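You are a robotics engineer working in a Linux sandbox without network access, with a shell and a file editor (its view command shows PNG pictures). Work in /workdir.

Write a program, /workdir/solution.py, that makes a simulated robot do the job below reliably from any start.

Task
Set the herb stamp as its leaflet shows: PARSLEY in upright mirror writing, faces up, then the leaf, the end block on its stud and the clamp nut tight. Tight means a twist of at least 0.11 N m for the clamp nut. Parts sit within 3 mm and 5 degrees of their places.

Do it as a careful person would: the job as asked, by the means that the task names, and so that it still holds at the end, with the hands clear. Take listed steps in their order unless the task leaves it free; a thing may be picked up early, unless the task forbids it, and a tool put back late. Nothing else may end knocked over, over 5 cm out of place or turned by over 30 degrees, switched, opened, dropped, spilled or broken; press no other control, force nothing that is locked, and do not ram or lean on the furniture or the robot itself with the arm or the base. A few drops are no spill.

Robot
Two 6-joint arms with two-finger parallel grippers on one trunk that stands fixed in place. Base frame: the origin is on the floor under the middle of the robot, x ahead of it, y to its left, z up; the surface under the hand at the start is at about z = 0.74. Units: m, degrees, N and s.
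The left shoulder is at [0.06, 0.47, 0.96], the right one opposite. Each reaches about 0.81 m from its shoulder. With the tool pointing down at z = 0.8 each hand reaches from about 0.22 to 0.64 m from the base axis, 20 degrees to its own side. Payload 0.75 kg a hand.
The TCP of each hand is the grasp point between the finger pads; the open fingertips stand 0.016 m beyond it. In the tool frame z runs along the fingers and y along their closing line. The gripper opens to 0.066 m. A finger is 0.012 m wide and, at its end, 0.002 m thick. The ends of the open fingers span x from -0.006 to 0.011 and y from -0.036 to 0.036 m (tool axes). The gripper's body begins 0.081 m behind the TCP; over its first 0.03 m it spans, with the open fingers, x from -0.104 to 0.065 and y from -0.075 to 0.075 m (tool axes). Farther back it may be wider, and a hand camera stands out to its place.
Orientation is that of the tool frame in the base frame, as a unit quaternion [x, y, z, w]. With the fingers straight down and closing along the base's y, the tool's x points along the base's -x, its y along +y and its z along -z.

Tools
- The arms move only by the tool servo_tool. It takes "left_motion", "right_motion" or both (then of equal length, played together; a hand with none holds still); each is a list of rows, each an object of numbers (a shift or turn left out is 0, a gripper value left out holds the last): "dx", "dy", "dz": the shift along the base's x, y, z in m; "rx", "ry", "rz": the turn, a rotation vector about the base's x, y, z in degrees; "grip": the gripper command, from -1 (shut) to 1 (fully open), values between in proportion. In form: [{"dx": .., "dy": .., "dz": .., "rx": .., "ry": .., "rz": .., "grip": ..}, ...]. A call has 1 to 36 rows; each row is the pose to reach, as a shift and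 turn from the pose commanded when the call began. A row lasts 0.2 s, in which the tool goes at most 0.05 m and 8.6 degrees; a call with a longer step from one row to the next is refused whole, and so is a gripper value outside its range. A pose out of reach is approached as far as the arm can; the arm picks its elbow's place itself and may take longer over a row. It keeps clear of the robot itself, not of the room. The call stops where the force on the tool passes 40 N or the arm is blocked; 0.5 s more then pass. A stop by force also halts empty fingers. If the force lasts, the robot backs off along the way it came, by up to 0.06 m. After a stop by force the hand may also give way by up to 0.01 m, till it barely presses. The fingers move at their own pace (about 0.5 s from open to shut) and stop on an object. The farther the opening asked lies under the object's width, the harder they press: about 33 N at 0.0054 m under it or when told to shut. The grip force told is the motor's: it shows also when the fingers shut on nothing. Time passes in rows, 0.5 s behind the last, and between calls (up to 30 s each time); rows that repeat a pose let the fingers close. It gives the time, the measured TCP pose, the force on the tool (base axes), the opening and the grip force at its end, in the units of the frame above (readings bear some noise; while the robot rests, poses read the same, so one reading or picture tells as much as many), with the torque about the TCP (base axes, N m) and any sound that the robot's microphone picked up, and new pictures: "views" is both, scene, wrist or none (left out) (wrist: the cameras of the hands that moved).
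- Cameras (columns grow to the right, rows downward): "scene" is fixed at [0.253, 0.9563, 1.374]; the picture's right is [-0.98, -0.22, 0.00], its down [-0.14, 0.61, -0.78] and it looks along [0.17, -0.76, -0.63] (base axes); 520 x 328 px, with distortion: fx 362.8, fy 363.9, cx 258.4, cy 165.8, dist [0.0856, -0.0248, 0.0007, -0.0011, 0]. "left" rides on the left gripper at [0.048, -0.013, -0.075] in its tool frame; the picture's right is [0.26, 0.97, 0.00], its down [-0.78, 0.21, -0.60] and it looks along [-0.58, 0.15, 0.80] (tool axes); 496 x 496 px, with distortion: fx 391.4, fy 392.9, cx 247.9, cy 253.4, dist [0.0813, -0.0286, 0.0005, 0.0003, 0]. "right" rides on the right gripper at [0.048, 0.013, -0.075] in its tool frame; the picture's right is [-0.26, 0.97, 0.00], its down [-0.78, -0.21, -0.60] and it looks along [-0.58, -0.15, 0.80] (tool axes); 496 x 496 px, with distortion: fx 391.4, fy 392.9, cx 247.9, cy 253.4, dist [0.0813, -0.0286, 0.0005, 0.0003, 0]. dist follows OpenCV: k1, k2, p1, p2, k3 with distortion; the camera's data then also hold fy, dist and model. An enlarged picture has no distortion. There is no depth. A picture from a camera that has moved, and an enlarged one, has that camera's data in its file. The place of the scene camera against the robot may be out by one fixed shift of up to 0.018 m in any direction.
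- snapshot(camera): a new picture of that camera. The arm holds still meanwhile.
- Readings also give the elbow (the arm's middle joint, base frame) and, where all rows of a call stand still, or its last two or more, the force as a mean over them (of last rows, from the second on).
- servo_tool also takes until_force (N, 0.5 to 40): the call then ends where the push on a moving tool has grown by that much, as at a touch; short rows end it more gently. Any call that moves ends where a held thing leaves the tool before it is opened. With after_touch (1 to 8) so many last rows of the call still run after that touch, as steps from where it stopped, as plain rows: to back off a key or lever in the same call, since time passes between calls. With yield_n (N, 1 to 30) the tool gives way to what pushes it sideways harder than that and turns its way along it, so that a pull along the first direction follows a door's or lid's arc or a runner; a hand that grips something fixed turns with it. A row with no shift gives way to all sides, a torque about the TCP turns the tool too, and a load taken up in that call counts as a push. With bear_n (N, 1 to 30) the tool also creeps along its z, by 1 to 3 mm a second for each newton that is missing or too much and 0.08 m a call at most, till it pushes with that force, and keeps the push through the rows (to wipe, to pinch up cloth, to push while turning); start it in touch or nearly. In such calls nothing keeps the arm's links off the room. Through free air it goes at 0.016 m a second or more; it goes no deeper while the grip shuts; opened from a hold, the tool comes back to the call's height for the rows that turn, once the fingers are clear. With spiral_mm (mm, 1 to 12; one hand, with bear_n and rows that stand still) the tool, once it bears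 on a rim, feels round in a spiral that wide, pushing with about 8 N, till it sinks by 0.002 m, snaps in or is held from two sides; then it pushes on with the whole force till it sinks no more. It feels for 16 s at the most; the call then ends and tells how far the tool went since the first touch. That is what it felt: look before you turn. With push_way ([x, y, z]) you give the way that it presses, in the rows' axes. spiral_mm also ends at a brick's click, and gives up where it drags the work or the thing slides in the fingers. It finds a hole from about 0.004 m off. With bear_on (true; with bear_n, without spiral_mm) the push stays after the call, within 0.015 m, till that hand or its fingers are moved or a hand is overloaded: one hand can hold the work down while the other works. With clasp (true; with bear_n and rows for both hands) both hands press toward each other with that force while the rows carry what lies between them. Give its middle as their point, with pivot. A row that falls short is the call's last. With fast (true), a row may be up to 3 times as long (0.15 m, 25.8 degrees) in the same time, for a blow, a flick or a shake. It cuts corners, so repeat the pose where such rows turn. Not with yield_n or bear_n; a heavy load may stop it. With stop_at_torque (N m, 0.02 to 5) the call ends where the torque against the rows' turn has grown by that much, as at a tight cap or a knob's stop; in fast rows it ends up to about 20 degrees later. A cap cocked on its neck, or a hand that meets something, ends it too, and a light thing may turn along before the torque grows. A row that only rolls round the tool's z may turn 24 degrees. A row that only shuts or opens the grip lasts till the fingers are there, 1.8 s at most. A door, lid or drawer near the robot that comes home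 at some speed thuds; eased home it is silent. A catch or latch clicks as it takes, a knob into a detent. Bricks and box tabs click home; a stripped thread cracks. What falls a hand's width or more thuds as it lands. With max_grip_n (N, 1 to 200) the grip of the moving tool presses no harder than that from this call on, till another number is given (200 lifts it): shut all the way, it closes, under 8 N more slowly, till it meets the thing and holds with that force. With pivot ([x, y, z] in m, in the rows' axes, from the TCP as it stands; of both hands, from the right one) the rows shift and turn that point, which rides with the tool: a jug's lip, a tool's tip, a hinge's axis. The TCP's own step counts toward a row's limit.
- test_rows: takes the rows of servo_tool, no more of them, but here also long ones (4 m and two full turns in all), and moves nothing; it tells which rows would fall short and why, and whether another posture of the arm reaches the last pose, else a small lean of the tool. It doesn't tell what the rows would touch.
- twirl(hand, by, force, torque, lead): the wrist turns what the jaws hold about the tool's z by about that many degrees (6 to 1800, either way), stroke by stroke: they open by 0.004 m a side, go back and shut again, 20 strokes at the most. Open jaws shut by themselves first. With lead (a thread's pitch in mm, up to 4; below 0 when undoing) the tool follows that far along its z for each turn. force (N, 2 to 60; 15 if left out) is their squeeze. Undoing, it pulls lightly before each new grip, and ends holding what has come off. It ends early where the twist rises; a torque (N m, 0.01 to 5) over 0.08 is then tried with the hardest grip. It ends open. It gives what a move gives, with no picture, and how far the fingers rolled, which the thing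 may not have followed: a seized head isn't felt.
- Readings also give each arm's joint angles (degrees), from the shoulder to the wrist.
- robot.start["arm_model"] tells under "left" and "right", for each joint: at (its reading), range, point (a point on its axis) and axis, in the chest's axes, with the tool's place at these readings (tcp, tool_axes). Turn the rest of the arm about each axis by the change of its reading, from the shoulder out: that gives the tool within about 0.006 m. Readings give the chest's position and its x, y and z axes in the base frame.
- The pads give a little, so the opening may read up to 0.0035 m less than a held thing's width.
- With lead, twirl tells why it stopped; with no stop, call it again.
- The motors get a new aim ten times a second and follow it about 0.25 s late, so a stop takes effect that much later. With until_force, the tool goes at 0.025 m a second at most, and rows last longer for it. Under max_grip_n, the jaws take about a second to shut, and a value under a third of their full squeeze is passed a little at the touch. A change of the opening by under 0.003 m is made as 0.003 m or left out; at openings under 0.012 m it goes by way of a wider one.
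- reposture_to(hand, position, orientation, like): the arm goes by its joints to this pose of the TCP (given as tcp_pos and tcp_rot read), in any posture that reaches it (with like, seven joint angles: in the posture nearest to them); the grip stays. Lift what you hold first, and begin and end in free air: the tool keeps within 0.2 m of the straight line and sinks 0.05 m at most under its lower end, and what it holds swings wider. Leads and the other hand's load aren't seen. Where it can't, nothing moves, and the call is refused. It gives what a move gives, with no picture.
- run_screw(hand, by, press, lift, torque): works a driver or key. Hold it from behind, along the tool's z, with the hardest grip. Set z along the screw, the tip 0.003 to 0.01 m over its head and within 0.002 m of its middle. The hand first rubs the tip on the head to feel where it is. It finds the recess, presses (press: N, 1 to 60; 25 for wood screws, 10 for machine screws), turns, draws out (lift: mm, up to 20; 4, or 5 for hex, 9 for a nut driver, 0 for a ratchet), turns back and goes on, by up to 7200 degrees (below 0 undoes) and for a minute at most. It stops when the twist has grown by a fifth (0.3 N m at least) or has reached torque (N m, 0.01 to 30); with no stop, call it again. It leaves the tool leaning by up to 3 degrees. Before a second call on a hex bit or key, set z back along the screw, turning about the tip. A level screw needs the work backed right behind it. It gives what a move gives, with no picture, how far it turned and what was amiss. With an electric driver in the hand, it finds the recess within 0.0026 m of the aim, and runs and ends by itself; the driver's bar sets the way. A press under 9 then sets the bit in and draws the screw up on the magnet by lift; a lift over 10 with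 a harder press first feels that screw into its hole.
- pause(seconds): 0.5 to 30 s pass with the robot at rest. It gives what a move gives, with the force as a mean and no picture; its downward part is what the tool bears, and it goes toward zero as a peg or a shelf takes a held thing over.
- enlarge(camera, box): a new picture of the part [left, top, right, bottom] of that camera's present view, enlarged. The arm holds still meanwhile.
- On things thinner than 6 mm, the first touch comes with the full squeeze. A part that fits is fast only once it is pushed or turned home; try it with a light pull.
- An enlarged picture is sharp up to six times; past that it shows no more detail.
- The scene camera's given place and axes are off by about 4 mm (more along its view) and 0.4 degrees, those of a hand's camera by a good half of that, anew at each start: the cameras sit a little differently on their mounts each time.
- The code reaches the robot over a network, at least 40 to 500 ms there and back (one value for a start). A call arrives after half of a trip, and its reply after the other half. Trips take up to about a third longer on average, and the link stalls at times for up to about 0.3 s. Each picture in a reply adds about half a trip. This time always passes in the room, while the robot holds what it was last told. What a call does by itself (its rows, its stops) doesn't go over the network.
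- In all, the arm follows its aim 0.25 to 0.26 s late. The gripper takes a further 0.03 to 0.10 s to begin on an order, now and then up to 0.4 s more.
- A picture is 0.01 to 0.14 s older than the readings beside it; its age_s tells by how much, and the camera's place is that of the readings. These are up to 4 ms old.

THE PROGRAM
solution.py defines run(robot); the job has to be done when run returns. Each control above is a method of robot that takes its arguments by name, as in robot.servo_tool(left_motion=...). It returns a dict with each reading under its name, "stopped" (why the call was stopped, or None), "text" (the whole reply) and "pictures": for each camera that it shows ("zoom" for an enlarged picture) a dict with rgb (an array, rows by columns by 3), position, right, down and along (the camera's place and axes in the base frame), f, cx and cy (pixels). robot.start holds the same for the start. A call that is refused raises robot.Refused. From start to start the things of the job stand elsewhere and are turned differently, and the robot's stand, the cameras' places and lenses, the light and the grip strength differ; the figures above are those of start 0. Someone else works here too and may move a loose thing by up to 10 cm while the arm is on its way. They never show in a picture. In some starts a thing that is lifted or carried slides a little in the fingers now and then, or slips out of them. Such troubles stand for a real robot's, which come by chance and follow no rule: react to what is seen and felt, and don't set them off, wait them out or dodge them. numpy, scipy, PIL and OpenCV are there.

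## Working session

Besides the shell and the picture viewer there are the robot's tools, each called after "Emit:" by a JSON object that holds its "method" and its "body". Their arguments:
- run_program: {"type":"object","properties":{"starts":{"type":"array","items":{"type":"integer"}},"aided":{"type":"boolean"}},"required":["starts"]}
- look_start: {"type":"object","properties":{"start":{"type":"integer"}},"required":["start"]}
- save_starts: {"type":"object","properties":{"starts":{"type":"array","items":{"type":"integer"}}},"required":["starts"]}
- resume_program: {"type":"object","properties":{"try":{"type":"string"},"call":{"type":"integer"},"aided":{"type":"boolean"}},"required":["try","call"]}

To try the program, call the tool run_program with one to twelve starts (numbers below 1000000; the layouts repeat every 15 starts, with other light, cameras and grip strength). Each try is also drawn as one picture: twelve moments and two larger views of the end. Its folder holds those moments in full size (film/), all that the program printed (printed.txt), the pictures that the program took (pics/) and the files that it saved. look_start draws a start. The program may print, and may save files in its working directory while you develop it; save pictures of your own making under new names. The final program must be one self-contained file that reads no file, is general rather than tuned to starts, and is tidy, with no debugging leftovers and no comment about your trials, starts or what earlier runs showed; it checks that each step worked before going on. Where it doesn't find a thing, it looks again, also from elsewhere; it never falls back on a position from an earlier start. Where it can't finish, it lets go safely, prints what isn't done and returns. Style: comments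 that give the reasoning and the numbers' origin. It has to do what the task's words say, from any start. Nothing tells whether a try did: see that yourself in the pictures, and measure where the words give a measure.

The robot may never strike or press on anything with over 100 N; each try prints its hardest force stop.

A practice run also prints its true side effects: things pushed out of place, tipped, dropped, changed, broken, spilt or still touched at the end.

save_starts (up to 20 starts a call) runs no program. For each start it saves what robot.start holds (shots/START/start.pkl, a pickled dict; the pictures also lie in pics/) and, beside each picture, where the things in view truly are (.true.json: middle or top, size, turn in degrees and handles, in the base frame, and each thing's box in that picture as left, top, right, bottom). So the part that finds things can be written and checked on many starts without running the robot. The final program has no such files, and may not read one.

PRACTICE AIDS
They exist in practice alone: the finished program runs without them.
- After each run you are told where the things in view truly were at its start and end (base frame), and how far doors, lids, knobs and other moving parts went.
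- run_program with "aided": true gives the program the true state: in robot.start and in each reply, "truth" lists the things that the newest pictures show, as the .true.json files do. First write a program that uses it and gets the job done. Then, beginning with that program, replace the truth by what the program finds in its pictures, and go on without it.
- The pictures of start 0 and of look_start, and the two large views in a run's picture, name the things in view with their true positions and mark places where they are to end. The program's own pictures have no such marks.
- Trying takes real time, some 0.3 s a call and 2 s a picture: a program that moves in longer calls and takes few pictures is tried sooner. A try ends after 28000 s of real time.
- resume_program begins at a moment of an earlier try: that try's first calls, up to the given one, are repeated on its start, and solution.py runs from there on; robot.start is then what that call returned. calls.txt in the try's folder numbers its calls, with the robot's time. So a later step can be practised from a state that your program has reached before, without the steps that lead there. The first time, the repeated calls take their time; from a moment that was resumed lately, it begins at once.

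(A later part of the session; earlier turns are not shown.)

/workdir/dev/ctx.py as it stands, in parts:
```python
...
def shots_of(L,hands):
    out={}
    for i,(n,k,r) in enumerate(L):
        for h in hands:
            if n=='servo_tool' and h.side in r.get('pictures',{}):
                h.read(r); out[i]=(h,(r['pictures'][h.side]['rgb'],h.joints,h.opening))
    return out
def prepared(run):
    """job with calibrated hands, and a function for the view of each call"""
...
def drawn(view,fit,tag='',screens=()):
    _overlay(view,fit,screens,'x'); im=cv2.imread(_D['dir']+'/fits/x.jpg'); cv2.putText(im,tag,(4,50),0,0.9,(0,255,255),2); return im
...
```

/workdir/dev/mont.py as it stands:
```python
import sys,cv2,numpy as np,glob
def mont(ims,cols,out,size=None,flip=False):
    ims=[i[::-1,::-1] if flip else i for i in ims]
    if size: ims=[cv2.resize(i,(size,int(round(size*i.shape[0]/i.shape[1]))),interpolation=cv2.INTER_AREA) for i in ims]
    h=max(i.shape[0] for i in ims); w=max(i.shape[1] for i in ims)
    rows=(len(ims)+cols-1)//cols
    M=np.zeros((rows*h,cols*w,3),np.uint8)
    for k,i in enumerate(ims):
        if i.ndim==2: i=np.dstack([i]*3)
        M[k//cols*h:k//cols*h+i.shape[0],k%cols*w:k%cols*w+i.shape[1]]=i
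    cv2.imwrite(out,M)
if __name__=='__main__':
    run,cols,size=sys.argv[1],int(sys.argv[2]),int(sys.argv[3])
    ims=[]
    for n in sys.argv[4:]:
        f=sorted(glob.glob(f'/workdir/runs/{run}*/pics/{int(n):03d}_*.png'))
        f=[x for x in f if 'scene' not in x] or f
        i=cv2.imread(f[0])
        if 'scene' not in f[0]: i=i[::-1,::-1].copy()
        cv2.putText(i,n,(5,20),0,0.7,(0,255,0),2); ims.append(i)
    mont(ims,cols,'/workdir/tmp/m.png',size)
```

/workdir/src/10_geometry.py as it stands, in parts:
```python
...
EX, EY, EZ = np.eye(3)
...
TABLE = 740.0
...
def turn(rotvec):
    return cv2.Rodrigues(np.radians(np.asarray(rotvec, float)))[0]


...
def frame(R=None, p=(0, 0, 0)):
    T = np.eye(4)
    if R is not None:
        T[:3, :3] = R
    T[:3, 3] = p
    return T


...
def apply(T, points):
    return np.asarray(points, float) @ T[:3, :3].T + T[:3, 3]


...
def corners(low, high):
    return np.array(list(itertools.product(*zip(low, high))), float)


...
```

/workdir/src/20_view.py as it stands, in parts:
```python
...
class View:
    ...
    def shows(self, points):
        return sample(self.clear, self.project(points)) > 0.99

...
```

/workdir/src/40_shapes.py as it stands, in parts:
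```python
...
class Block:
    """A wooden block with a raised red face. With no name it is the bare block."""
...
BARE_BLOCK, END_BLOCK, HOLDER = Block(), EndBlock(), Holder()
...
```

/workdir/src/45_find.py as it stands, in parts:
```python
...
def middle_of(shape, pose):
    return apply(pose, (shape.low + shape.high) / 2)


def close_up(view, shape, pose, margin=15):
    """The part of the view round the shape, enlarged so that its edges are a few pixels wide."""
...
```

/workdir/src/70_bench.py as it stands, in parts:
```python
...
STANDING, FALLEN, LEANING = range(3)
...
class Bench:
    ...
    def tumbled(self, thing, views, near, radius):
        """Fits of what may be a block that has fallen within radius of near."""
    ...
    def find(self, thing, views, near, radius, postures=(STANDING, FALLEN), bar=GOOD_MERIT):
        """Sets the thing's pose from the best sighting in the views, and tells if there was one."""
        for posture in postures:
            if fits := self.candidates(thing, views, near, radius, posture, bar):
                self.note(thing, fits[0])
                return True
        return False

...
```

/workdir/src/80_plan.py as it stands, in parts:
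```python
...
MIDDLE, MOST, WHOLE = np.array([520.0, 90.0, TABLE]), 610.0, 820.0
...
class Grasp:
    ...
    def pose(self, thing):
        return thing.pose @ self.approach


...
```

```bash
cd /workdir && cat src/90_job* | sed -n 1,270p
```

```text
# ---------------------------------------------------------------------------------------------
# Looking about, and handling things
# ---------------------------------------------------------------------------------------------

class Worker:
    def __init__(self, robot):
        self.hands = [Hand(robot, side) for side in ("left", "right")]
        self.bench, self.calibration = Bench(), Calibration(self.hands)
        self.planner = Planner(self.bench, self.hands)
        # By how much the pads give, as read on the last block.
        self.give = 1.0

    def park(self, hand):
        """Takes the hand out of the other's way and out of its sight."""
        place = tool((260, np.sign(hand.shoulder[1]) * 600, HIGH), 0)
        if np.linalg.norm(hand.pose[:3, 3] - place[:3, 3]) > 40:
            hand.travel(place)

    def travel(self, hand, target, opening=None):
        for other in self.hands:
            if other is not hand:
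                self.park(other)
        hand.travel(target, opening)

    def look_over(self, near, radius, height, hands=None):
        """Pictures that together show the table within radius of that point."""
        shots = []
        for hand, pose in self.planner.lookouts(near, radius, height, hands or self.hands):
            self.travel(hand, pose, FULL_OPENING)
            shots.append((hand, hand.shoot()))
        return shots

    def calibrate(self, shots):
        for hand, shot in shots:
            view = hand.develop(shot)
            for fit in self.bench.standing(view):
                self.calibration.add(view, fit, self.bench.blocks[fit.shape.name])
        if shots and self.calibration.sightings:
            self.calibration.solve()

    def more_landmarks(self, hand):
        """A hand that has seen too few blocks to know its tilt also looks at the nearest ones."""
        places = sorted(self.calibration.places.values(), key=lambda place: flat_distance(place, hand.shoulder))
        if not places or np.diag(hand.offset_doubt)[3:5].max() < 0.9 ** 2:
            return []
        return self.look_over(np.mean(places[:4], axis=0), 190, HIGH, [hand])

    def survey(self, height, radius, bar=GOOD_MERIT):
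        """Finds everything on the table. The first time, it also calibrates cameras and arms."""
        bench, shots = self.bench, self.look_over(MIDDLE, radius, height)
        if bench.floor is None:
            for hand in self.hands:
                hand.calibrate_camera([shot for taker, shot in shots if taker is hand])
            self.calibrate(shots)
            for hand in self.hands:
                self.calibrate(self.more_landmarks(hand))
        views = [hand.develop(shot) for hand, shot in shots]
        for name in bench.in_pockets:
            bench.find(bench.blocks[name], views, MIDDLE, radius, (STANDING,))
        loose = [thing for thing in (bench.holder, *bench.parts) if not thing.in_place]
        # All that stands is found first, so that none of it is taken for something fallen.
        loose = [thing for thing in loose if not bench.find(thing, views, MIDDLE, radius, (STANDING,))]
        # Fallen blocks look alike, so one that was seen lying keeps its name.
        loose = [thing for thing in loose if thing.lost or thing.upright]
        for thing in loose:
            thing.lost = True
        if bench.floor is None:
            bench.find_thumb_nuts(views)
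        for thing in loose:
            self.find_fallen(thing, views, radius, bar)
        bench.floor = Floor(views, bench.known())

    def find_fallen(self, thing, views, radius, bar):
        """From afar, much can pass for a fallen thing, so the likeliest places get a closer look.
        Tools can pass for the end block even then, so it is believed only as far as it can tumble."""
        anywhere = thing.pose is None or isinstance(thing.shape, Block)
        near, radius, places = (MIDDLE, radius, []) if anywhere else (thing.middle, 280, [])
        for fit in self.bench.candidates(thing, views, near, radius, FALLEN, FAIR_MERIT - 0.1):
            place = middle_of(fit.shape, fit.pose)
            if len(places) < 3 and all(flat_distance(place, other) > 40 for other in places):
                places.append(place)
                if self.look_round(thing, place, 40, bar):
                    return

    def look_round(self, thing, near, radius, bar=GOOD_MERIT):
        """Looks for a thing near a point. One that isn't face up takes more views to tell."""
        views = []
        for span, height, postures in ((130, HIGH - 25, (STANDING,)), (200, HIGH, (STANDING, FALLEN, LEANING))):
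            views += [hand.develop(shot) for hand, shot in self.look_over(near, span, height)]
            if self.bench.find(thing, views, near, min(span, radius), postures, bar):
                return True
        return False

    def seek(self, thing):
        """Looks for a thing round where it was, then all over the table, and then again with less
        demand on what is seen."""
        print("Looking for the", thing.name)
        for height, radius, bar in ((HIGH - 25, MOST, GOOD_MERIT), (HIGH + 15, WHOLE, FAIR_MERIT)):
            if thing.pose is not None and self.look_round(thing, thing.middle, 200, bar):
                return
            self.survey(height, radius, bar)
            if not thing.lost:
                return
        raise Defeat(f"the {thing.name} is nowhere to be seen")

    def watch(self, hand, thing, radius, view=None):
        """Looks at the thing from where the hand is."""
        view = view or hand.look()
        if not self.bench.follow(view, thing, radius, hand.screens):
            thing.lost = True
            raise Trouble(f"the {thing.name} is not where it was")

    def watch_again(self, hand, thing, radius, view=None):
        """The same, for a move that was planned on the thing's being within radius of its place."""
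        before = thing.pose
        self.watch(hand, thing, radius, view)
        if np.linalg.norm(apply(before, thing.corners) - thing.box(), axis=1).max() > 2 * radius:
            raise Trouble(f"the {thing.name} lies otherwise than it seemed to")

    def take(self, thing, grasp):
        hand = grasp.hand
        self.planner.failed.append(grasp.pose(thing))
        self.travel(hand, backed(grasp.pose(thing), HOVER), grasp.opening)
        # At full stretch, the two arms may differ by 25 mm on where a part is.
        stretch = 0 if thing.shape is HOLDER else beyond_reach(hand, thing.middle[:2])
        self.watch_again(hand, thing, 12 + 0.08 * stretch)
        hand.go(backed(grasp.pose(thing), 30), grasp.pose(thing), pace=12)
        self.watch_again(hand, thing, 5)
        hand.close_in(grasp.pose(thing), (6 if thing.shape is HOLDER else 1.6, 2.5, 2.0))
        hand.shut()
        give = grasp.width - hand.opening
        # A bare block's broad and narrow sides, which differ by 5 mm, may have been mistaken for
        # each other, and a thing that leans may turn flat between the fingers.
        doubt = 5 if thing.model is BARE_BLOCK else 0
        if hand.empty or not -3.0 - doubt < give < (np.inf if thing.askew else 3.8 + doubt):
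            raise Trouble(f"the fingers missed the {thing.name}")
        if thing.model in BLOCKS.values() and thing.plumb:
            self.give = give
        # Across its flutes, the clamp nut is up to 0.9 mm narrower; a thumb nut is 2 mm wider than it.
        if thing.shape is NUT and give < self.give - 0.7 and not self.bench.at_holder(thing, 8):
            self.bench.note_thumb_nut(thing.pose)
            thing.lost = True
            raise Trouble("that was a thumb nut")
        self.planner.failed.pop()
        # The fingers have turned the thing square and pushed it into the middle.
        place = apply(inverse(hand.pose), thing.pose[:3, 3]) * (1, 0, 1) + grasp.hold[:3, 3] * EY
        hand.held, hand.hold, hand.grasp = thing, frame(grasp.hold[:3, :3], place), grasp

    def look_at_held(self, hand):
        """Measures how the thing sits in the fingers, where it may have slid by some millimetres.
        If the picture doesn't tell, the last measure stands."""
        thing, view = hand.held, hand.look()
        if hand.empty:
            raise Trouble(f"the {thing.name} has slipped out")
        axes = np.kron(np.eye(2), hand.pose[:3, :3])
        slack = axes @ np.diag(np.square([4, 0.7, 4, 0.7, 5, 0.7])) @ axes.T
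        fit = track(view, thing.model, hand.pose @ hand.hold, slack, 8)
        if fit.borne_out:
            hand.hold = inverse(hand.pose) @ fit.pose
        return view

    def let_go(self, hand):
        """The arm is first aimed at where it is, so that it doesn't spring on as the fingers open."""
        hand.move(hand.pose)
        thing, hand.held = hand.held, None
        thing.pose = settled(thing.shape, hand.pose @ hand.hold)
        hand.back_off(hand.grasp.opening)

    def put_down(self, hand, place):
        thing, planned = hand.held, place @ inverse(hand.hold)
        self.travel(hand, hand.raised(planned))
        self.look_at_held(hand)
        place = standing_at(thing.shape, planned @ hand.hold, middle_of(thing.shape, place)[:2])
        # The arm's height is known to within 8 mm. The lowest thing that can be in the way is 12 mm high.
        hand.go(shift(z=-3) @ place @ inverse(hand.hold), pace=10)
        if (hand.pose @ hand.hold)[2, 3] - place[2, 3] > 10:
            self.planner.taken.append(place[:2, 3])
            raise Trouble(f"something lies where the {thing.name} was to go")
        self.let_go(hand)
        if thing.model is BARE_BLOCK:
            # Only now can its glyph be read, and that from above.
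            thing.lost = True
        else:
            self.watch(hand, thing, 8)


# ---------------------------------------------------------------------------------------------
# The job
# ---------------------------------------------------------------------------------------------

class Job(Worker):
    # The nut's strokes use the last joint's range, but for 10 degrees at each end.
    stroke_end, nut_opening = JOINT_HIGH[5] - 10, 2 * NUT.radius + 12
    # What the last joint's own friction adds to a twist's reading, as read with open fingers.
    joint_twist = 0.035

    def __init__(self, robot):
        super().__init__(robot)
        # The hand that sets, and whether the stamp has been looked over since it was last touched.
        self.setter, self.checked = None, False
        # The twist that the nut took in each grip since it met its seat, and the yaw for the next grip.
        self.twists, self.next_yaw = [], 0.0

    def awkward(self, hand):
        return awkwardness(hand, self.bench.holder.pose[:2, 3], heading(self.bench.holder.pose[:3, 0]))

    def choose_setter(self):
        """The hand that does the setting is the one for which the least has to be moved."""
        def toil(hand):
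            drag = self.planner.dragging(hand)[0] if self.awkward(hand) > 0 else 0
            return 0.4 * drag + 100 * sum(beyond_reach(hand, part.middle[:2]) > 25 for part in self.bench.parts)
        self.setter = min(self.hands, key=toil)

    def ferry(self, thing, keep_off=()):
        """Brings a part to a free spot, upright and turned so that the setter can take it."""
        grasp, end = self.planner.ferrying(thing, self.setter, keep_off)
        if grasp is None:
            raise Defeat(f"the {thing.name} is out of reach")
        self.checked &= not self.bench.at_holder(thing, 8)
        self.take(thing, grasp)
        self.put_down(grasp.hand, end @ grasp.hold)

    def bring_holder(self):
        """The holder is too heavy to lift at arm's length, so it is drawn over the table."""
        holder, (_, grasp, path, in_the_way) = self.bench.holder, self.planner.dragging(self.setter)
        if grasp is None:
            raise Defeat("the holder is out of reach")
        for part in in_the_way:
            self.ferry(part, [apply(pose, (x, 0, 0))[:2] for pose in path for x in range(-100, 101, 20)])
        self.take(holder, grasp)
        hand, rise = grasp.hand, shift(z=holder.pose[2, 3] - path[0][2, 3] + 0.5)
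        self.checked = False
        hand.go(*[rise @ pose @ inverse(hand.hold) for pose in path[2::2]], pace=10)
        self.let_go(hand)
        self.watch(hand, holder, 12)

    def inspect(self):
        """Looks over the stamp. A part that isn't seen in its place is looked at from elsewhere."""
        hand, bench, views = self.setter, self.bench, []
        # A covered part can't be seen, and is kept where it was seen before.
        doubtful = [part for part in bench.parts if part.in_place and not bench.covered(part)]
        for x, radius in ((-55, 12), (-100, 5), (20, 5)):
            lookout = bench.holder.pose @ tool((x, 0, 105), 0)
            if hand.spare(lookout) > 1.5:
                self.travel(hand, lookout, FULL_OPENING)
                views.append(hand.look())
                self.watch(hand, bench.holder, radius, views[-1])
                if bench.end_block.in_place:
                    # The stud is hidden now, but the row has no room left to shift in.
                    bench.follow_row(views[-1], radius, ())
                doubtful = [part for part in doubtful if not bench.sits(views[-1], part)]
                if not doubtful:
                    break
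        self.checked = True
        if doubtful:
            # Whatever was set after it has to come out again.
            for part in bench.parts[bench.parts.index(doubtful[0]):]:
                part.in_place = False
            for part in doubtful:
                part.lost = not any(bench.follow(view, part, 8) for view in views)
            raise Trouble(f"the {doubtful[0].name} is not in its place")
        # An end block that has slipped out over its stud may have fallen right into its place.
        if bench.blocks["leaf"].in_place and not bench.end_block.in_place and bench.at_holder(bench.end_block, 0):
            bench.end_block.in_place = any(bench.sits(view, bench.end_block) for view in views)

    # --- Putting parts in. Poses are the held part's, in the holder's axes. ---

    def hold_at(self, *places, **options):
```

View /workdir/tmp/m.png

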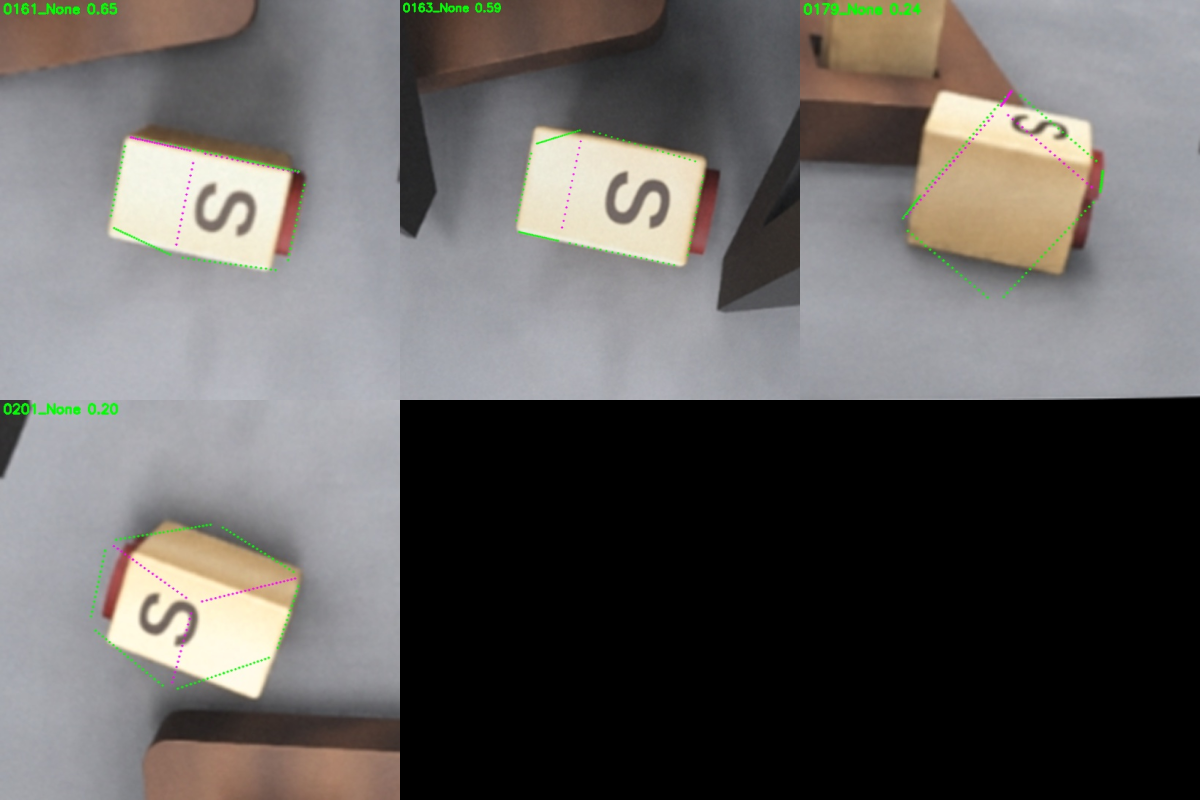

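```bash
cd /workdir && cat src/45_find* | sed -n '/^class Tumbler/,$p'; cat dev/tb.py dev/ctx.py
```

```text
class Tumbler:
    """Finds bare blocks that lie any way, by trying every turn at every place in all views at once."""
    # Pixels per millimetre, the pixels that take in half a block's diagonal, and the side in
    # millimetres of a piece of table that is small enough to be seen from one direction.
    scale, half, tile = 0.8, 17, 34

    def __init__(self):
        # A block at rest lies on a face or on an edge, so one of its axes is level.
        arc = np.radians(np.arange(0, 90, 11.25))
        ups = [np.roll((np.cos(angle), np.sin(angle), 0), k) for k in range(3) for angle in arc]
        self.turns = np.array([turn(EZ * yaw) @ turn(swing(up, EZ)) for up in ups for yaw in range(0, 360, 10)])
        size, rows = np.array([*Block.high[:2], Block.body / 2]), []
        for k, si, sj in itertools.product(range(3), (-1, 1), (-1, 1)):
            along, ni, nj = np.roll(np.eye(3), -k, 0) * [[1], [si], [sj]]
            rows += [(size * (ni + nj) + t * along, along, ni, nj) for t in np.arange(1.5 - size[k], size[k] - 1, 1.6)]
        # For each turn: the edge points with their directions and their two faces' normals, points
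        # that fill the body, and how far the lowest corner is under the middle.
        self.edges = np.einsum("tij,pkj->ktpi", self.turns, np.array(rows)).astype(np.float32)
        self.core = np.einsum("tij,pj->tpi", self.turns, size * list(itertools.product((-0.6, 0, 0.6), repeat=3)))
        self.depth = np.abs(self.turns[:, 2]) @ size

    def templates(self, axes):
        """For a far camera with these axes, what each turn shows: its edge field and its filling."""
        def scatter(points, values):
            column, row = np.moveaxis(np.round(points[..., :2] * self.scale).astype(int) + self.half, -1, 0)
            cells = (np.arange(len(points))[:, None] * side + row) * side + column
            sums = np.bincount(cells.ravel(), values.ravel(), len(points) * side ** 2)
            return sums.reshape(len(points), -1).astype(np.float32)

        (at, along, ni, nj), core, side = self.edges @ axes.astype(np.float32), self.core @ axes, 2 * self.half + 1
        facing = (ni[..., 2] < -0.1).astype(int) + (nj[..., 2] < -0.1)
        weight = np.choose(facing, (0, 1.0, 0.5)) * np.linalg.norm(along[..., :2], axis=2)
        weight /= weight.sum(1, keepdims=True)
        twice = 2 * np.arctan2(along[..., 1], along[..., 0])
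        return np.hstack([scatter(at, -weight * np.cos(twice)), scatter(at, -weight * np.sin(twice)),
                          scatter(core, np.full(core.shape[:2], 1 / core.shape[1]))])

    def scores(self, view, wood, middles):
        """How well the view shows each turn at each of these places, give or take a pixel."""
        patch = view.patch((middles.min(0) + middles.max(0)) / 2, 60, 2 * self.scale)
        rays = patch.eye + 300 * patch.ray(np.dstack(np.meshgrid(*map(np.arange, patch.clear.shape))))
        # A block has its outline's edges, and is wooden and plain within.
        field = edge_field(patch.rgb)
        fill = 0.6 * (sample(wood, view.project(rays)) - 1) - 0.3 * np.linalg.norm(field, axis=2) + 0.1
        maps = blur(np.dstack([field, fill]), 1.6)
        windows = np.lib.stride_tricks.sliding_window_view(
            (maps * patch.clear[..., None])[::2, ::2].astype(np.float32), (2 * self.half + 1,) * 2, (0, 1))
        cells = np.clip(np.round(patch.project(middles) / 2).astype(int) - self.half, 1, len(windows) - 2)
        low, high = cells.min(0) - 1, cells.max(0) + 2
        windows = windows[low[1]:high[1], low[0]:high[0]]
        scores = windows.reshape(-1, windows[0, 0].size) @ self.templates(patch.pose[:3, :3]).T
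        scores = maximum_filter(scores.reshape(*windows.shape[:2], -1), (3, 3, 1))
        return scores[cells[:, 1] - low[1], cells[:, 0] - low[0]]

    def guesses(self, views, woods, middles):
        """The likeliest poses with their middles among those given. woods tell for each view
        where it shows wood that may be the block's. Going strip by strip saves memory."""
        strips = middles[:, 1] // (4 * self.tile)
        found = [pair for strip in np.unique(strips) for pair in self.scored(views, woods, middles[strips == strip])]
        return [pose for _, pose in sorted(found, key=lambda pair: -pair[0])]

    def scored(self, views, woods, middles):
        """The three best poses in each tile that looks wooden, with their scores."""
        shown, votes = [], 0
        for view, wood in zip(views, woods):
            uv, way = view.project(middles), unit(view.eye - middles)
            shown.append((sample(cv2.erode(view.clear, disc(10), borderValue=0), uv) > 0.99) & (way[:, 2] > 0.55))
            votes = votes + shown[-1] * sample(blur(wood, 5), uv)
        wooden = votes > 0.6 * np.maximum(np.sum(shown, 0), 1)
        middles, shown, found = middles[wooden], np.array(shown)[:, wooden], []
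        tiles = middles[:, :2] // self.tile @ (1000, 1)
        for inside in (tiles == tile for tile in np.unique(tiles)):
            total = sum(shows[:, None] * self.scores(view, wood, middles[inside])
                        for view, wood, shows in zip(views, woods, shown[:, inside]) if shows.any())
            total /= shown[:, inside].sum(0)[:, None] + 0.5
            # One view doesn't tell the height, so a block is taken to lie on the table if it can.
            gap = middles[inside, 2:] - self.depth - TABLE
            total -= 0.001 * np.abs(gap) + (gap < -5)
            for _ in range(3):
                place, k = np.unravel_index(total.argmax(), total.shape)
                found.append((total[place, k], frame(self.turns[k], middles[inside][place]) @ shift(z=-Block.body / 2)))
                total[:, (np.abs(np.einsum("tij,ij->tj", self.turns, self.turns[k])) > 0.94).all(1)] = 0
        return found


def resting(shape, up):
    """The shape's pose on the table, over the origin, when its direction up points upward."""
    R = turn(swing(up, EZ))
    box = corners(shape.low, shape.high) @ R.T
    return frame(R, (*-box.mean(0)[:2], TABLE - box[:, 2].min()))


def middle_of(shape, pose):
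    return apply(pose, (shape.low + shape.high) / 2)


def close_up(view, shape, pose, margin=15):
    """The part of the view round the shape, enlarged so that its edges are a few pixels wide."""
    middle = middle_of(shape, pose)
    if shape is HOLDER:
        return view
    return view.patch(middle, np.linalg.norm(shape.high - shape.low) / 2 + margin,
                      np.clip(1.5 * view.scale_at(middle), 1.5, 4.5))


def track(view, shape, pose, slack, radius, screens=()):
    """The best fit of a shape that may have shifted by up to radius from that pose."""
    patch, middle = close_up(view, shape, pose, radius + 8), middle_of(shape, pose)
    edges, _ = seen_edges(patch, shape, pose, 1.5 * shape.step, screens)
    starts = [pose]
    if len(edges) >= 12:
        points, _, normal = edges_in_picture(patch, pose, edges)
        twice = np.c_[normal[:, 0] ** 2 - normal[:, 1] ** 2, 2 * normal.prod(1)]
        field = blur(edge_field(patch.rgb) * patch.clear[..., None], 1.5)
        across = turn(swing(view.pose[:3, 2], middle - view.eye)) @ view.pose[:3, :2]
        shifts = around((0, 0), radius, 1.6).xy.reshape(-1, 2) @ across.T
        scores = (sample(field, patch.project(points + shifts[:, None])) * twice).sum((1, 2))
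        for _ in range(3):
            best = shifts[scores.argmax()]
            scores[np.linalg.norm(shifts - best, axis=1) < 2.5] = -np.inf
            starts.append(shift(*best) @ pose)
    fits = [fit_shape(patch, shape, start, slack, pose, screens=screens) for start in starts]
    return max(fits, key=lambda fit: (fit.borne_out, fit.support * min(fit.seen, 0.5 + 0.2 * fit.seen)))
from dd import *
k,n,what=int(sys.argv[1]),int(sys.argv[2]),sys.argv[3]
fs=sorted(glob.glob('/workdir/tmp/sv_0*.pkl')) if what=='sv' else files()
for f in fs[k::n]:
    d,b,th=sample_of(f); t0=time.time()
    if not isinstance(th.shape,Block) or what=='on' and not d['on']: continue
    extra=[np.array(v[3]['centre'])*1000+d['c']-np.array(d['true']['centre'])*1000 for n_,v in d['things'].items() if v[3] and n_!=d['name'] and n_ in BLOCKS]
    views=sum(d['sets'],[])
    near,r=(MIDDLE,MOST) if what=='sv' else (th.middle,200)
    fits=sorted(b.tumbled(th,views,near,r),key=lambda f:-f.merit)
    e=lambda f:np.linalg.norm(middle_of(BARE_BLOCK,f.pose)-d['c'])
    tr=[f for f in fits if e(f)<14]; fa=[f for f in fits if e(f)>=22 and min(np.linalg.norm(middle_of(BARE_BLOCK,f.pose)-x) for x in extra)>14]
    ri=[f for f in tr if np.abs(np.einsum('ij,ij->j',f.pose[:3,:3],tr[0].pose[:3,:3])).min()<0.9]
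    fm=lambda f:'m%.2f e%.0f t%.0f z%.0f'%(f.merit,e(f),angle_between(f.pose[:3,2],EZ),apply(f.pose,corners(Block.low,(8.5,11,27.25)))[:,2].min()-TABLE)
    nr=''
    if tr:
        for v in d['near']:
            th.seen_at(tr[0]); fit=track(v,BARE_BLOCK,th.pose,(12,12,6,2,2,6),12,b.screens(th)); nr+=' %.2f/%.0f'%(fit.support,e(fit))
    say('rank',len([f for f in fa if not tr or f.merit>tr[0].merit]),'%-5s %s t%-3d'%(d['tag'][:5],'ON' if d['on'] else '  ',d['true']['tilt']),'%-20s'%(fm(tr[0]) if tr else 'NONE'),'riv %.2f'%(ri[0].merit if ri else 0),'|| F',fm(fa[0]) if fa else '-','|',nr,'%.0fs'%(time.time()-t0),flush=True)
    pickle.dump([(f.pose,f.merit) for f in fits],open('/workdir/tmp/tb_%s.pkl'%d['tag'],'wb'))
"""helpers: replay a run up to a call, keeping the job and all views"""
import glob,sys,pickle,os,io,contextlib
sys.path.insert(0,'/workdir/dev')
exec(compile(''.join(open(f).read() for f in sorted(glob.glob('/workdir/src/[0-9]*.py')))+open('/workdir/dev/trailer.py').read(),'/workdir/solution.py','exec'))
from mont import mont
from builtins import print as say
def load(run): return pickle.load(open(glob.glob('/workdir/runs/%s*'%run)[0]+'/log.pkl','rb'))
class Fake:
    Refused=RuntimeError
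    def __init__(s,start): s.start=start
def shots_of(L,hands):
    out={}
    for i,(n,k,r) in enumerate(L):
        for h in hands:
            if n=='servo_tool' and h.side in r.get('pictures',{}):
                h.read(r); out[i]=(h,(r['pictures'][h.side]['rgb'],h.joints,h.opening))
    return out
def prepared(run):
    """job with calibrated hands, and a function for the view of each call"""
    L=load(run); _D.update(out=open(os.devnull,'w'),dir='/workdir/tmp/re'); _D['rec']=type('R',(),dict(log=[0],truth={}))()
    job=Job(Fake(L[0][2])); S=shots_of(L,job.hands); f='/workdir/tmp/cal_%s.pkl'%run
    first=[i for i in S if S[i][0].forward(S[i][1][1])[2,3]>940]; first=[i for k,i in enumerate(first) if i==sorted(S)[k]]
    if os.path.exists(f):
        for h,v in zip(job.hands,pickle.load(open(f,'rb'))): h.mount,h.gains,h.offsets=v
    else:
        for h in job.hands: h.calibrate_camera([S[i][1] for i in first if S[i][0] is h])
        job.calibrate([S[i] for i in first]); pickle.dump([(h.mount,h.gains,h.offsets) for h in job.hands],open(f,'wb'))
    return job,L,first,lambda i:S[i][0].develop(S[i][1])
def truth_at(L,i):
    T={}
    for n,k,r in L[:i+1]:
        for t in r.get('truth') or []: T[t['name']]=t
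    return T
def drawn(view,fit,tag='',screens=()):
    _overlay(view,fit,screens,'x'); im=cv2.imread(_D['dir']+'/fits/x.jpg'); cv2.putText(im,tag,(4,50),0,0.9,(0,255,255),2); return im
fmt=_fmt; D=_D
```

```bash
cd /workdir/dev && cat > t322.py <<'E'
from ctx import *
job,L,first,V=prepared('061_start322')
b=job.bench
views=[V(i) for i in first]
for th in (b.holder,*b.parts): b.find(th,views,MIDDLE,MOST,(STANDING,))
for n in b.in_pockets: b.find(b.blocks[n],views,MIDDLE,MOST,(STANDING,))
th=b.blocks['S']; c=np.array([473,165,751.])
ims=[]
for calls,r in (((43,45,47,49,52),40),((183,185,187,189,191),200)):
    S=shots_of(L,job.hands)
    calls=[i for i in S if calls[0]-1<=i<=calls[-1]]
    say(calls)
    vs=[V(i) for i in calls]
    fits=sorted(b.tumbled(th,vs,c,r),key=lambda f:-f.merit)
    for f in fits[:8]:
        say('m%.2f'%f.merit,np.round(middle_of(BARE_BLOCK,f.pose),1),'up',np.round(f.pose[2,:3],2),'low %.1f'%(apply(f.pose,corners(Block.low,(8.5,11,27.25)))[:,2].min()-TABLE))
    true=frame(turn(EZ*70)@turn(EY*0),c)
    for v in vs:
        if v.shows(c): ims.append(drawn(close_up(v,BARE_BLOCK,fits[0].pose),fits[0]))
mont(ims,5,'/workdir/tmp/m.png',300)
E
OMP_NUM_THREADS=1 python t322.py; grep -n "class Bare\|BARE_BLOCK =" -A22 ../src/40_shapes* | head -80
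```

```text
[43, 45, 47, 49, 52]
m0.74 [474.4 164.5 757.1] up [-0.03 -0.49 -0.87] low 0.7
m0.73 [469.1 166.4 756.2] up [-0.03  1.    0.03] low 4.5
m0.71 [467.4 167.1 760.2] up [ 0.05 -1.    0.02] low 8.6
m0.67 [473.2 165.  753.3] up [ 0.03 -0.95 -0.31] low -1.3
m0.66 [468.3 167.4 758.4] up [ 0.09 -1.    0.02] low 6.3
m0.66 [478.  163.6 754. ] up [-0.05 -0.63 -0.78] low -2.9
m0.61 [468.3 167.3 754.2] up [ 0.06  0.05 -1.  ] low 0.8
m0.58 [477.4 163.8 752.3] up [-0.06 -0.41 -0.91] low -4.0
[183, 185, 187, 189, 191]
m0.73 [476.1 164.3 753.7] up [-0.09 -0.51 -0.86] low -3.2
m0.71 [471.8 165.3 751.6] up [ 0.02 -1.   -0.08] low -0.6
m0.70 [473.6 166.7 749.1] up [ 0.16 -0.98 -0.08] low -4.1
m0.69 [479.3 163.5 751.7] up [-0.1  -0.62 -0.78] low -5.6
m0.69 [468.7 165.7 756.2] up [-0.01  1.    0.03] low 4.6
m0.69 [474.6 164.8 747.8] up [-0.06  0.99 -0.11] low -5.0
m0.68 [469.9 167.1 754.9] up [ 0.14 -0.99  0.03] low 2.4
m0.68 [470.7 167.1 753.1] up [ 0.14 -0.99  0.03] low 0.6
```

View /workdir/tmp/m.png

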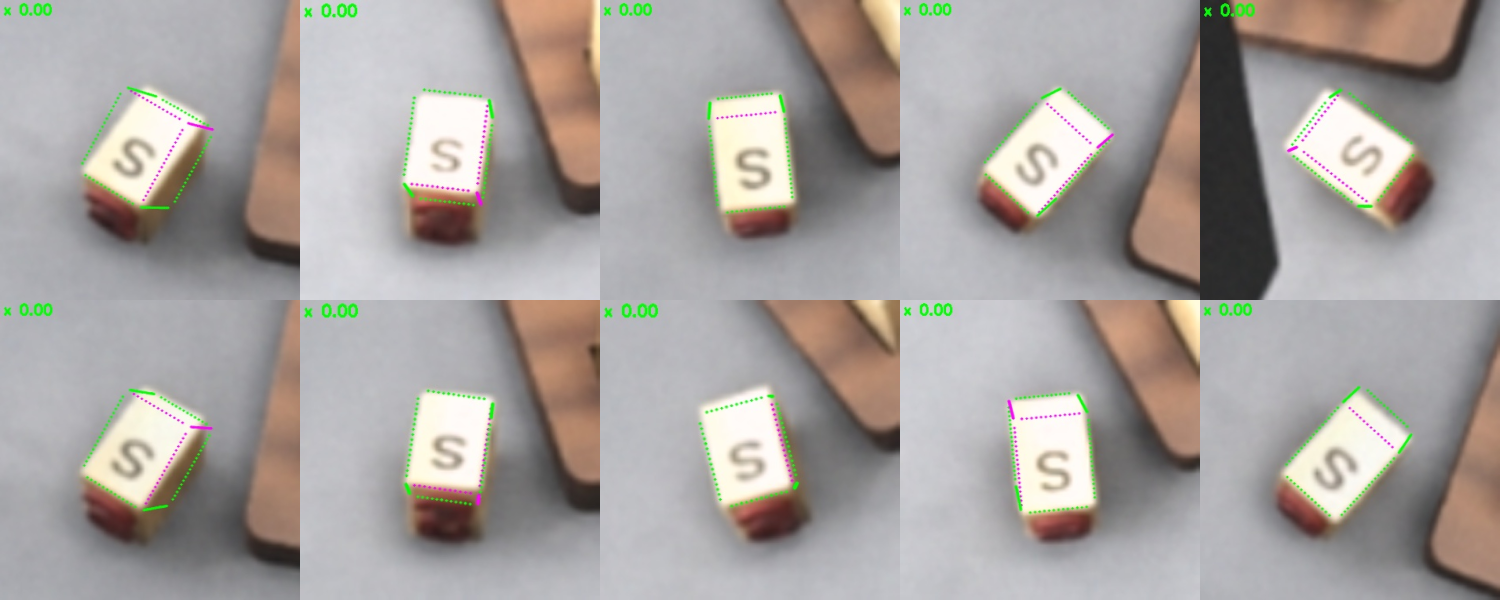

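```bash
cd /workdir && cat src/30_fit*; sed -n '/^class Block/,/^class [A-Z][a-z]*(Shape)/p' src/40_shapes* | head -90
```

```text
# ---------------------------------------------------------------------------------------------
# Fitting a shape's edges to a picture
# ---------------------------------------------------------------------------------------------

# An edge is the RIM of a thing against what lies behind it, a CREASE between two of its faces,
# the outline of a red GLYPH, the lip of a dark HOLE, the holder's STUD, or an END of the holder.
RIM, CREASE, GLYPH, HOLE, STUD, END = KINDS = range(6)
# For each kind, more than this share is found of edges that are there, and less of others.
BARS = (0.0, 0.0, 0.42, 0.42, 0.42, 0.33)
# Brightness and two colour differences; the latter count more, as shadows leave them alone.
CHANNELS = np.array([[0.33, 0.8, 0.0], [0.34, -0.8, 0.8], [0.33, 0.0, -0.8]], np.float32)


def edge_points(at, along, outward, kind):
    """Edges are held as rows of: place (3), direction (3), the way out of the thing (3), kind."""
    at = np.atleast_2d(at)
    columns = [np.broadcast_to(v, at.shape) for v in (at, along, outward)]
    return np.hstack(columns + [np.full((len(at), 1), kind)])


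def line_edge(a, b, outward, kind, step):
    a, b = np.asarray(a, float), np.asarray(b, float)
    count = max(1, int(round(np.linalg.norm(b - a) / step)))
    share = (np.arange(count)[:, None] + 0.5) / count
    return edge_points(a + (b - a) * share, unit(b - a), outward, kind)


def box_edges(low, high, eye, step, rounding=0.0, trim=1.0):
    """The edges of a box with rounded edges that the eye sees; trim spares the corners."""
    low, high = np.asarray(low, float), np.asarray(high, float)
    middle, half, axes, found = (low + high) / 2, (high - low) / 2, np.eye(3), []
    for k, si, sj in itertools.product(range(3), (-1, 1), (-1, 1)):
        i, j = (k + 1) % 3, (k + 2) % 3
        ni, nj = si * axes[i], sj * axes[j]
        core = middle + ni * (half[i] - rounding) + nj * (half[j] - rounding)
        facing = int((eye - core) @ ni > rounding) + int((eye - core) @ nj > rounding)
        if facing == 0:
            continue
        outward = unit(ni + nj)
        if facing == 1:
            graze = unit(np.cross(axes[k], eye - core))
            outward = graze * np.sign(graze @ outward)
        core, reach = core + rounding * outward, axes[k] * (half[k] - trim)
        found.append(line_edge(core - reach, core + reach, outward, (RIM, CREASE)[facing - 1], step))
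    return np.vstack(found)


def circle_edge(centre, radius, kind, step):
    angle = np.linspace(0, 2 * np.pi, max(12, int(2 * np.pi * radius / step)), endpoint=False)
    outward = np.stack([np.cos(angle), np.sin(angle), 0 * angle], 1)
    return edge_points(centre + radius * outward, np.cross(EZ, outward), outward, kind)


def cylinder_edges(x, radius, foot, top, bevel, eye, step):
    """The seen edges of an upright cylinder about (x, 0), looked at from above."""
    toward = (eye - (x, 0, 0)) * (1, 1, 0)
    lid, base = (circle_edge(np.array([x, 0, z]), radius, RIM, step) for z in (top, foot + bevel))
    lid[:, :3] -= bevel * lid[:, 6:9]
    near = lid[:, 6:9] @ toward > radius
    lid[near, 9] = CREASE
    # The foot often lies in shadow, so it counts no more than a crease.
    base[:, 9] = CREASE
    found = [lid, base[near]]
    if np.linalg.norm(toward) > 1.5 * radius:
        aside = np.degrees(np.arccos(radius / np.linalg.norm(toward)))
        for sign in (-1, 1):
            outward = turn(EZ * sign * aside) @ unit(toward)
            side = radius * outward + (x, 0, 0)
            found.append(line_edge(side + EZ * foot, side + EZ * top, outward, CREASE, step))
    return np.vstack(found)


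def edges_in_picture(view, pose, edges):
    """Places in the room, places in the picture, and outward unit normals in the picture."""
    points = apply(pose, edges[:, :3])
    uv = view.project(points)
    along = view.project(points + 0.1 * edges[:, 3:6] @ pose[:3, :3].T) - uv
    outward = view.project(points + 0.1 * edges[:, 6:9] @ pose[:3, :3].T) - uv
    normal = unit(along[:, ::-1] * (1, -1))
    normal *= np.where((normal * outward).sum(1) < 0, -1, 1)[:, None]
    return points, uv, normal


def screened(view, points, screens, margin=0.4):
    """Which points lie behind one of the screens, each a shape and its pose."""
    hidden = np.zeros(len(points), bool)
    for shape, pose in screens:
        back = inverse(pose)
        hidden |= behind_box(apply(back, points), apply(back, view.eye), shape.low - margin, shape.high + margin)
    return hidden


def seen_edges(view, shape, pose, step, screens=()):
    """The shape's edge points that neither the fingers nor the screens hide, and their share."""
    edges = shape.edges(apply(inverse(pose), view.eye), step)
    points = apply(pose, edges[:, :3])
    # Little shows of the holder's end behind a block, and that is easily taken for the block's edge.
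    seen = view.shows(points) & ~screened(view, points, screens, np.where(edges[:, 9:] == END, 2.5, 0.4))
    return edges[seen], float(seen.mean())


def find_steps(view, uv, normal, kind, reach):
    """Along each normal, the offset in pixels to the likeliest colour step, and its clearness."""
    offsets = np.arange(-np.ceil(reach) - 1.5, np.ceil(reach) + 1.51, 0.5)
    spots = uv[:, None] + offsets[:, None] * normal[:, None]
    beside = normal[:, None, ::-1] * (1, -1)
    profile = sum(sample(view.rgb, spots + k * beside) for k in (-1.5, 0, 1.5)) / 3
    change = (profile[:, 4:] - profile[:, :-4]) / (profile.mean((1, 2))[:, None, None] + 20)
    offsets = offsets[2:-2]
    strength = np.linalg.norm(change @ CHANNELS, axis=2)
    strength[kind == GLYPH] = np.maximum(change[kind == GLYPH, :, 1], 0)
    strength[kind == HOLE] = np.maximum(change[kind == HOLE].mean(2), 0)
    strength *= sample(view.clear, spots[:, 2:-2]) > 0.5
    left, mid, right = strength[:, :-2], strength[:, 1:-1], strength[:, 2:]
    merit = (mid >= left) * (mid > right) * mid / (mid + 0.25)
    best = np.argmax(merit * np.exp(-0.7 * (offsets[1:-1] / reach) ** 2), axis=1)
    left, mid, right, merit = (v[np.arange(len(uv)), best] for v in (left, mid, right, merit))
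    nudge = 0.25 * (left - right) / np.minimum(left - 2 * mid + right, -1e-6)
    return offsets[1:-1][best] + np.clip(nudge, -0.3, 0.3), ramp(mid, 0.02, 0.15) * (merit > 0)


class Fit:
    """A shape's pose in one picture. support is the share of its seen edges that were found.
    evidence tells for each kind of edge whether it is there (above 0), absent or out of sight (0).
    A search adds its merit, from 0 to 1."""

    def __init__(self, shape, pose, support=0.0, seen=0.0, evidence=(0,) * len(KINDS)):
        self.shape, self.pose, self.support, self.seen = shape, pose, support, seen
        self.evidence, self.merit = evidence, 0.0

    @property
    def borne_out(self):
        """A block's outline doesn't tell its glyph, nor do the holder's sides a shift along them."""
        telling = self.evidence[GLYPH] + self.evidence[END] + self.evidence[STUD]
        return self.support > self.shape.least_support and self.seen > 0.06 and telling > -0.02


def fit_shape(view, shape, pose, slack, prior=None, reach=5.0, screens=()):
    """Moves the pose till the shape's edges lie on the picture's.

    slack is how far the pose may stray from the prior, as standard deviations along and about
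    the base axes (6 numbers), or as a whole covariance matrix."""
    prior = pose if prior is None else prior
    slack = np.asarray(slack, float)
    stiffness = np.linalg.inv(slack if slack.ndim == 2 else np.diag(slack ** 2))
    step = max(shape.step, 3.0 / view.scale_at(pose[:3, 3]))
    for reach in (reach, reach, 0.6 * reach + 0.8, 0.3 * reach + 1.4, 2.0, 2.0):
        edges, seen = seen_edges(view, shape, pose, step, screens)
        if len(edges) < 12:
            return Fit(shape, pose)
        points, uv, normal = edges_in_picture(view, pose, edges)
        offset, clearness = find_steps(view, uv, normal, edges[:, 9], reach)
        # How each point's offset changes as the shape shifts and turns about its own origin.
        push = np.stack([((view.project(points + 0.1 * e) - uv) * normal).sum(1) * 10
                         for e in (EX, EY, EZ)], 1)
        slope = np.hstack([push, np.radians(np.cross(points - pose[:3, 3], push))])
        stray = np.r_[pose[:3, 3] - prior[:3, 3], rotvec_of(pose[:3, :3] @ prior[:3, :3].T)]
        # Neighbouring points share their errors, so each counts as if it were a pixel uncertain.
        worth = np.where(edges[:, 9] == CREASE, shape.crease_trust, 1.0)
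        move = np.zeros(6)
        for width in (reach, 0.6 * reach, 0.4 * reach):
            weight = worth * clearness / (1 + ((offset - slope @ move) / width) ** 2) ** 2
            move = np.linalg.solve(slope.T @ (slope * weight[:, None]) + stiffness,
                                   slope.T @ (weight * offset) - stiffness @ stray)
        pose = frame(turn(move[3:]) @ pose[:3, :3], pose[:3, 3] + move[:3])
    hit = clearness * np.exp(-0.5 * ((offset - slope @ move) / 0.9) ** 2)
    hits = [hit[edges[:, 9] == k] - BARS[k] for k in KINDS]
    evidence = [found.sum() / (len(found) + 2) * (len(found) > 3) for found in hits]
    return Fit(shape, pose, np.average(hit, weights=worth), seen, evidence)
class Block:
    """A wooden block with a raised red face. With no name it is the bare block."""
    stuff, symmetry, step, crease_trust, least_support = "wood", 180, 1.0, 0.3, 0.55
    body, relief, rounding = 27.25, 2.5, 0.6
    low, high = np.array([-8.5, -11.0, 0.0]), np.array([8.5, 11.0, 29.75])

    def __init__(self, name=None):
        self.name = name
        self.face = np.zeros((240, 240), np.float32)
        if name is None:
            # With no glyph, it is its creases that tell which side it lies on.
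            self.crease_trust, self.least_support = 0.7, 0.5
            return
        rings = [np.array([p.split(",") for p in ring.split()], int)
                 for ring in GLYPHS[name].split("|")]
        cv2.fillPoly(self.face, [ring + 120 for ring in rings], 1.0)
        self.sides = []
        for number, ring in enumerate(rings):
            sign = np.sign(cv2.contourArea(ring.astype(np.float32), True)) * (-1 if number else 1)
            ring = np.c_[ring / 10, np.zeros(len(ring))]
            self.sides += [(a, b, sign * np.cross(unit(b - a), EZ))
                           for a, b in zip(ring, np.roll(ring, -1, 0))]
        self.outlines = {}

    def raised(self, xy):
        return sample(self.face, xy * 10 + 120)

    def behind_face(self, points, eye):
        way = (eye - points) / np.maximum(eye[2] - points[:, 2:], 1.0)
        rise = self.body + self.relief * np.linspace(0.2, 1, 5)[:, None, None] - points[:, 2:]
        return (self.raised((points + way * rise)[..., :2]) > 0.5).any(0)

    def edges(self, eye, step):
        box = box_edges(self.low, (*self.high[:2], self.body), eye, step, self.rounding, 1.5)
        if self.name is None or eye[2] < self.body + self.relief:
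            return box
        key = round(step, 1)
        if key not in self.outlines:
            self.outlines[key] = np.vstack([line_edge(*side, GLYPH, key) for side in self.sides])
        # Red meets wood at the top of a flank that faces away, and at the foot of one that shows.
        outline = self.outlines[key].copy()
        shows = ((eye - outline[:, :3]) * outline[:, 6:9]).sum(1) > 0
        outline[:, 2] = np.where(shows, self.body, self.body + self.relief)
        way = (eye - outline[:, :3]) / (eye[2] - outline[:, 2:3])
        beyond = outline[:, :3] + 0.5 * outline[:, 6:9] + way * (self.body - outline[:, 2:3])
        outline = outline[~self.behind_face(beyond, eye)]
        return np.vstack([box[~self.behind_face(box[:, :3], eye)], outline])


class EndBlock:
    """It is dark, and loses a good part of its edges in the hand's shadow."""
    name, stuff, symmetry, step, crease_trust, least_support = "end block", "steel", 180, 1.5, 0.5, 0.48
    rounding, hole_x, hole = 0.8, -12.0, 4.75
    low, high = np.array([-26.0, -11.0, 0.0]), np.array([26.0, 11.0, 16.0])

    def edges(self, eye, step):
        found = [box_edges(self.low, self.high, eye, step, self.rounding, 1.5)]
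        for z, seen in ((0, eye[2] < -20), (self.high[2], eye[2] > self.high[2] + 20)):
            if seen:
                found.append(circle_edge(np.array([self.hole_x, 0, z]), self.hole, HOLE, step / 2))
        return np.vstack(found)


class Nut:
    stuff, symmetry, step, crease_trust, least_support = "brass", 1, 1.2, 0.5, 0.55

    def __init__(self, name, radius, height, hole):
        self.name, self.radius, self.height, self.hole, self.bevel = name, radius, height, hole, 0.4
        self.low, self.high = np.array([-radius, -radius, 0]), np.array([radius, radius, height])

    def edges(self, eye, step):
        return np.vstack([cylinder_edges(0, self.radius, 0, self.height, self.bevel, eye, step),
                          circle_edge(EZ * self.height, self.hole, RIM, step)])


class Holder:
    name, stuff, symmetry, step, crease_trust, least_support = "holder", "brass", 180, 2.0, 0.7, 0.55
    half_length, half_width, rim, floor = 103.0, 19.0, 16.0, 8.0
    channel_x0, channel_x1, channel_half = -97.3, 93.0, 11.4
    stud_x, stud_radius, stud_top = -83.0, 4.0, 35.0
    low, high = np.array([-103.0, -19.0, 0.0]), np.array([103.0, 19.0, 16.0])

    def edges(self, eye, step):
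        size = np.array([self.half_length, self.half_width, self.rim])
        outer = box_edges(size * (-1, -1, 0), size, eye, step, trim=4.0)
        found = [outer[np.abs(outer[:, 5]) < 0.5]]
        ring = np.array([[self.channel_x0, -self.channel_half, 0], [self.channel_x1, -self.channel_half, 0],
                         [self.channel_x1, self.channel_half, 0], [self.channel_x0, self.channel_half, 0]])
        for a, b in zip(ring, np.roll(ring, -1, 0)):
            inward = np.cross(EZ, unit(b - a))
```

```bash
cd /workdir/dev && cat dd.py; ls ../tmp/sv_0*.pkl ../tmp/tb_*.pkl | wc -l; ls ../tmp/sv_0*.pkl; ls ../runs/052*/drop*.pkl | wc -l; grep -l "sv_" *.py
```

```text
from ctx import *
import time
D.update(out=open(os.devnull,'w'),dir='/workdir/tmp/re%d'%os.getpid()); os.makedirs(D['dir']+'/fits',exist_ok=True); D['rec']=type('R',(),dict(log=[0],truth={}))()
import ctx
ctx.track=ctx._track
def files(pat='05'): return sorted(glob.glob('/workdir/runs/%s*/drop*.pkl'%pat))
def unpack(p):
    return View(p[0].astype(np.float32)*p[1],p[2],p[3],p[4],p[5].astype(np.float32))
_reader=FaceReader()
ctx.FaceReader=lambda:_reader
def sample_of(f):
    d=pickle.load(open(f,'rb')); b=Bench()
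    for x in [*b.blocks.values(),b.holder,b.end_block,b.nut]:
        x.pose,x.lost,x.in_place,_=d['things'][x.name]
    for p in d['thumbs']: b.note_thumb_nut(p)
    b.floor=Floor.__new__(Floor); b.floor.bare=d['bare']
    th=next(x for x in b.parts if x.name==d['name']); th.lost=True
    d['sets']=[[unpack(p) for p in s] for s in d['sets']]; d['near']=[unpack(p) for p in d['near']]
    d['at']=apply(inverse(b.holder.pose),d['c']); d['tag']=f.split('start')[1].replace('/drop','.')[:-4]
    d['on']=abs(d['at'][0])<118 and abs(d['at'][1])<33
    return d,b,th
def crop(v,c,r=35,n=200):
    pt=v.patch(c,r,n/2/r); return cv2.resize(np.clip(pt.rgb[::-1,::-1,::-1],0,255).astype(np.uint8),(n,n))
def sheet(ims,cols):
    ims=ims+[ims[0]*0]*(-len(ims)%cols)
    cv2.imwrite('/workdir/tmp/m.png',np.vstack([np.hstack(ims[k:k+cols]) for k in range(0,len(ims),cols)]))
80
../tmp/sv_030_start142.pkl
../tmp/sv_030_start145.pkl
../tmp/sv_033_start155.pkl
../tmp/sv_039_start170.pkl
../tmp/sv_040_start172.pkl
../tmp/sv_041_start202.pkl
../tmp/sv_041_start205.pkl
../tmp/sv_042_start215.pkl
../tmp/sv_048_start217.pkl
../tmp/sv_048_start220.pkl
../tmp/sv_049_start230.pkl
../tmp/sv_050_start232.pkl
../tmp/sv_050_start235.pkl
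../tmp/sv_051_start245.pkl
../tmp/sv_051_start247.pkl
../tmp/sv_051_start250.pkl
../tmp/sv_051_start260.pkl
../tmp/sv_051_start262.pkl
../tmp/sv_051_start265.pkl
../tmp/sv_053_start202.pkl
../tmp/sv_053_start215.pkl
../tmp/sv_053_start220.pkl
../tmp/sv_053_start232.pkl
../tmp/sv_053_start235.pkl
../tmp/sv_053_start245.pkl
45
sc.py
tb.py
```

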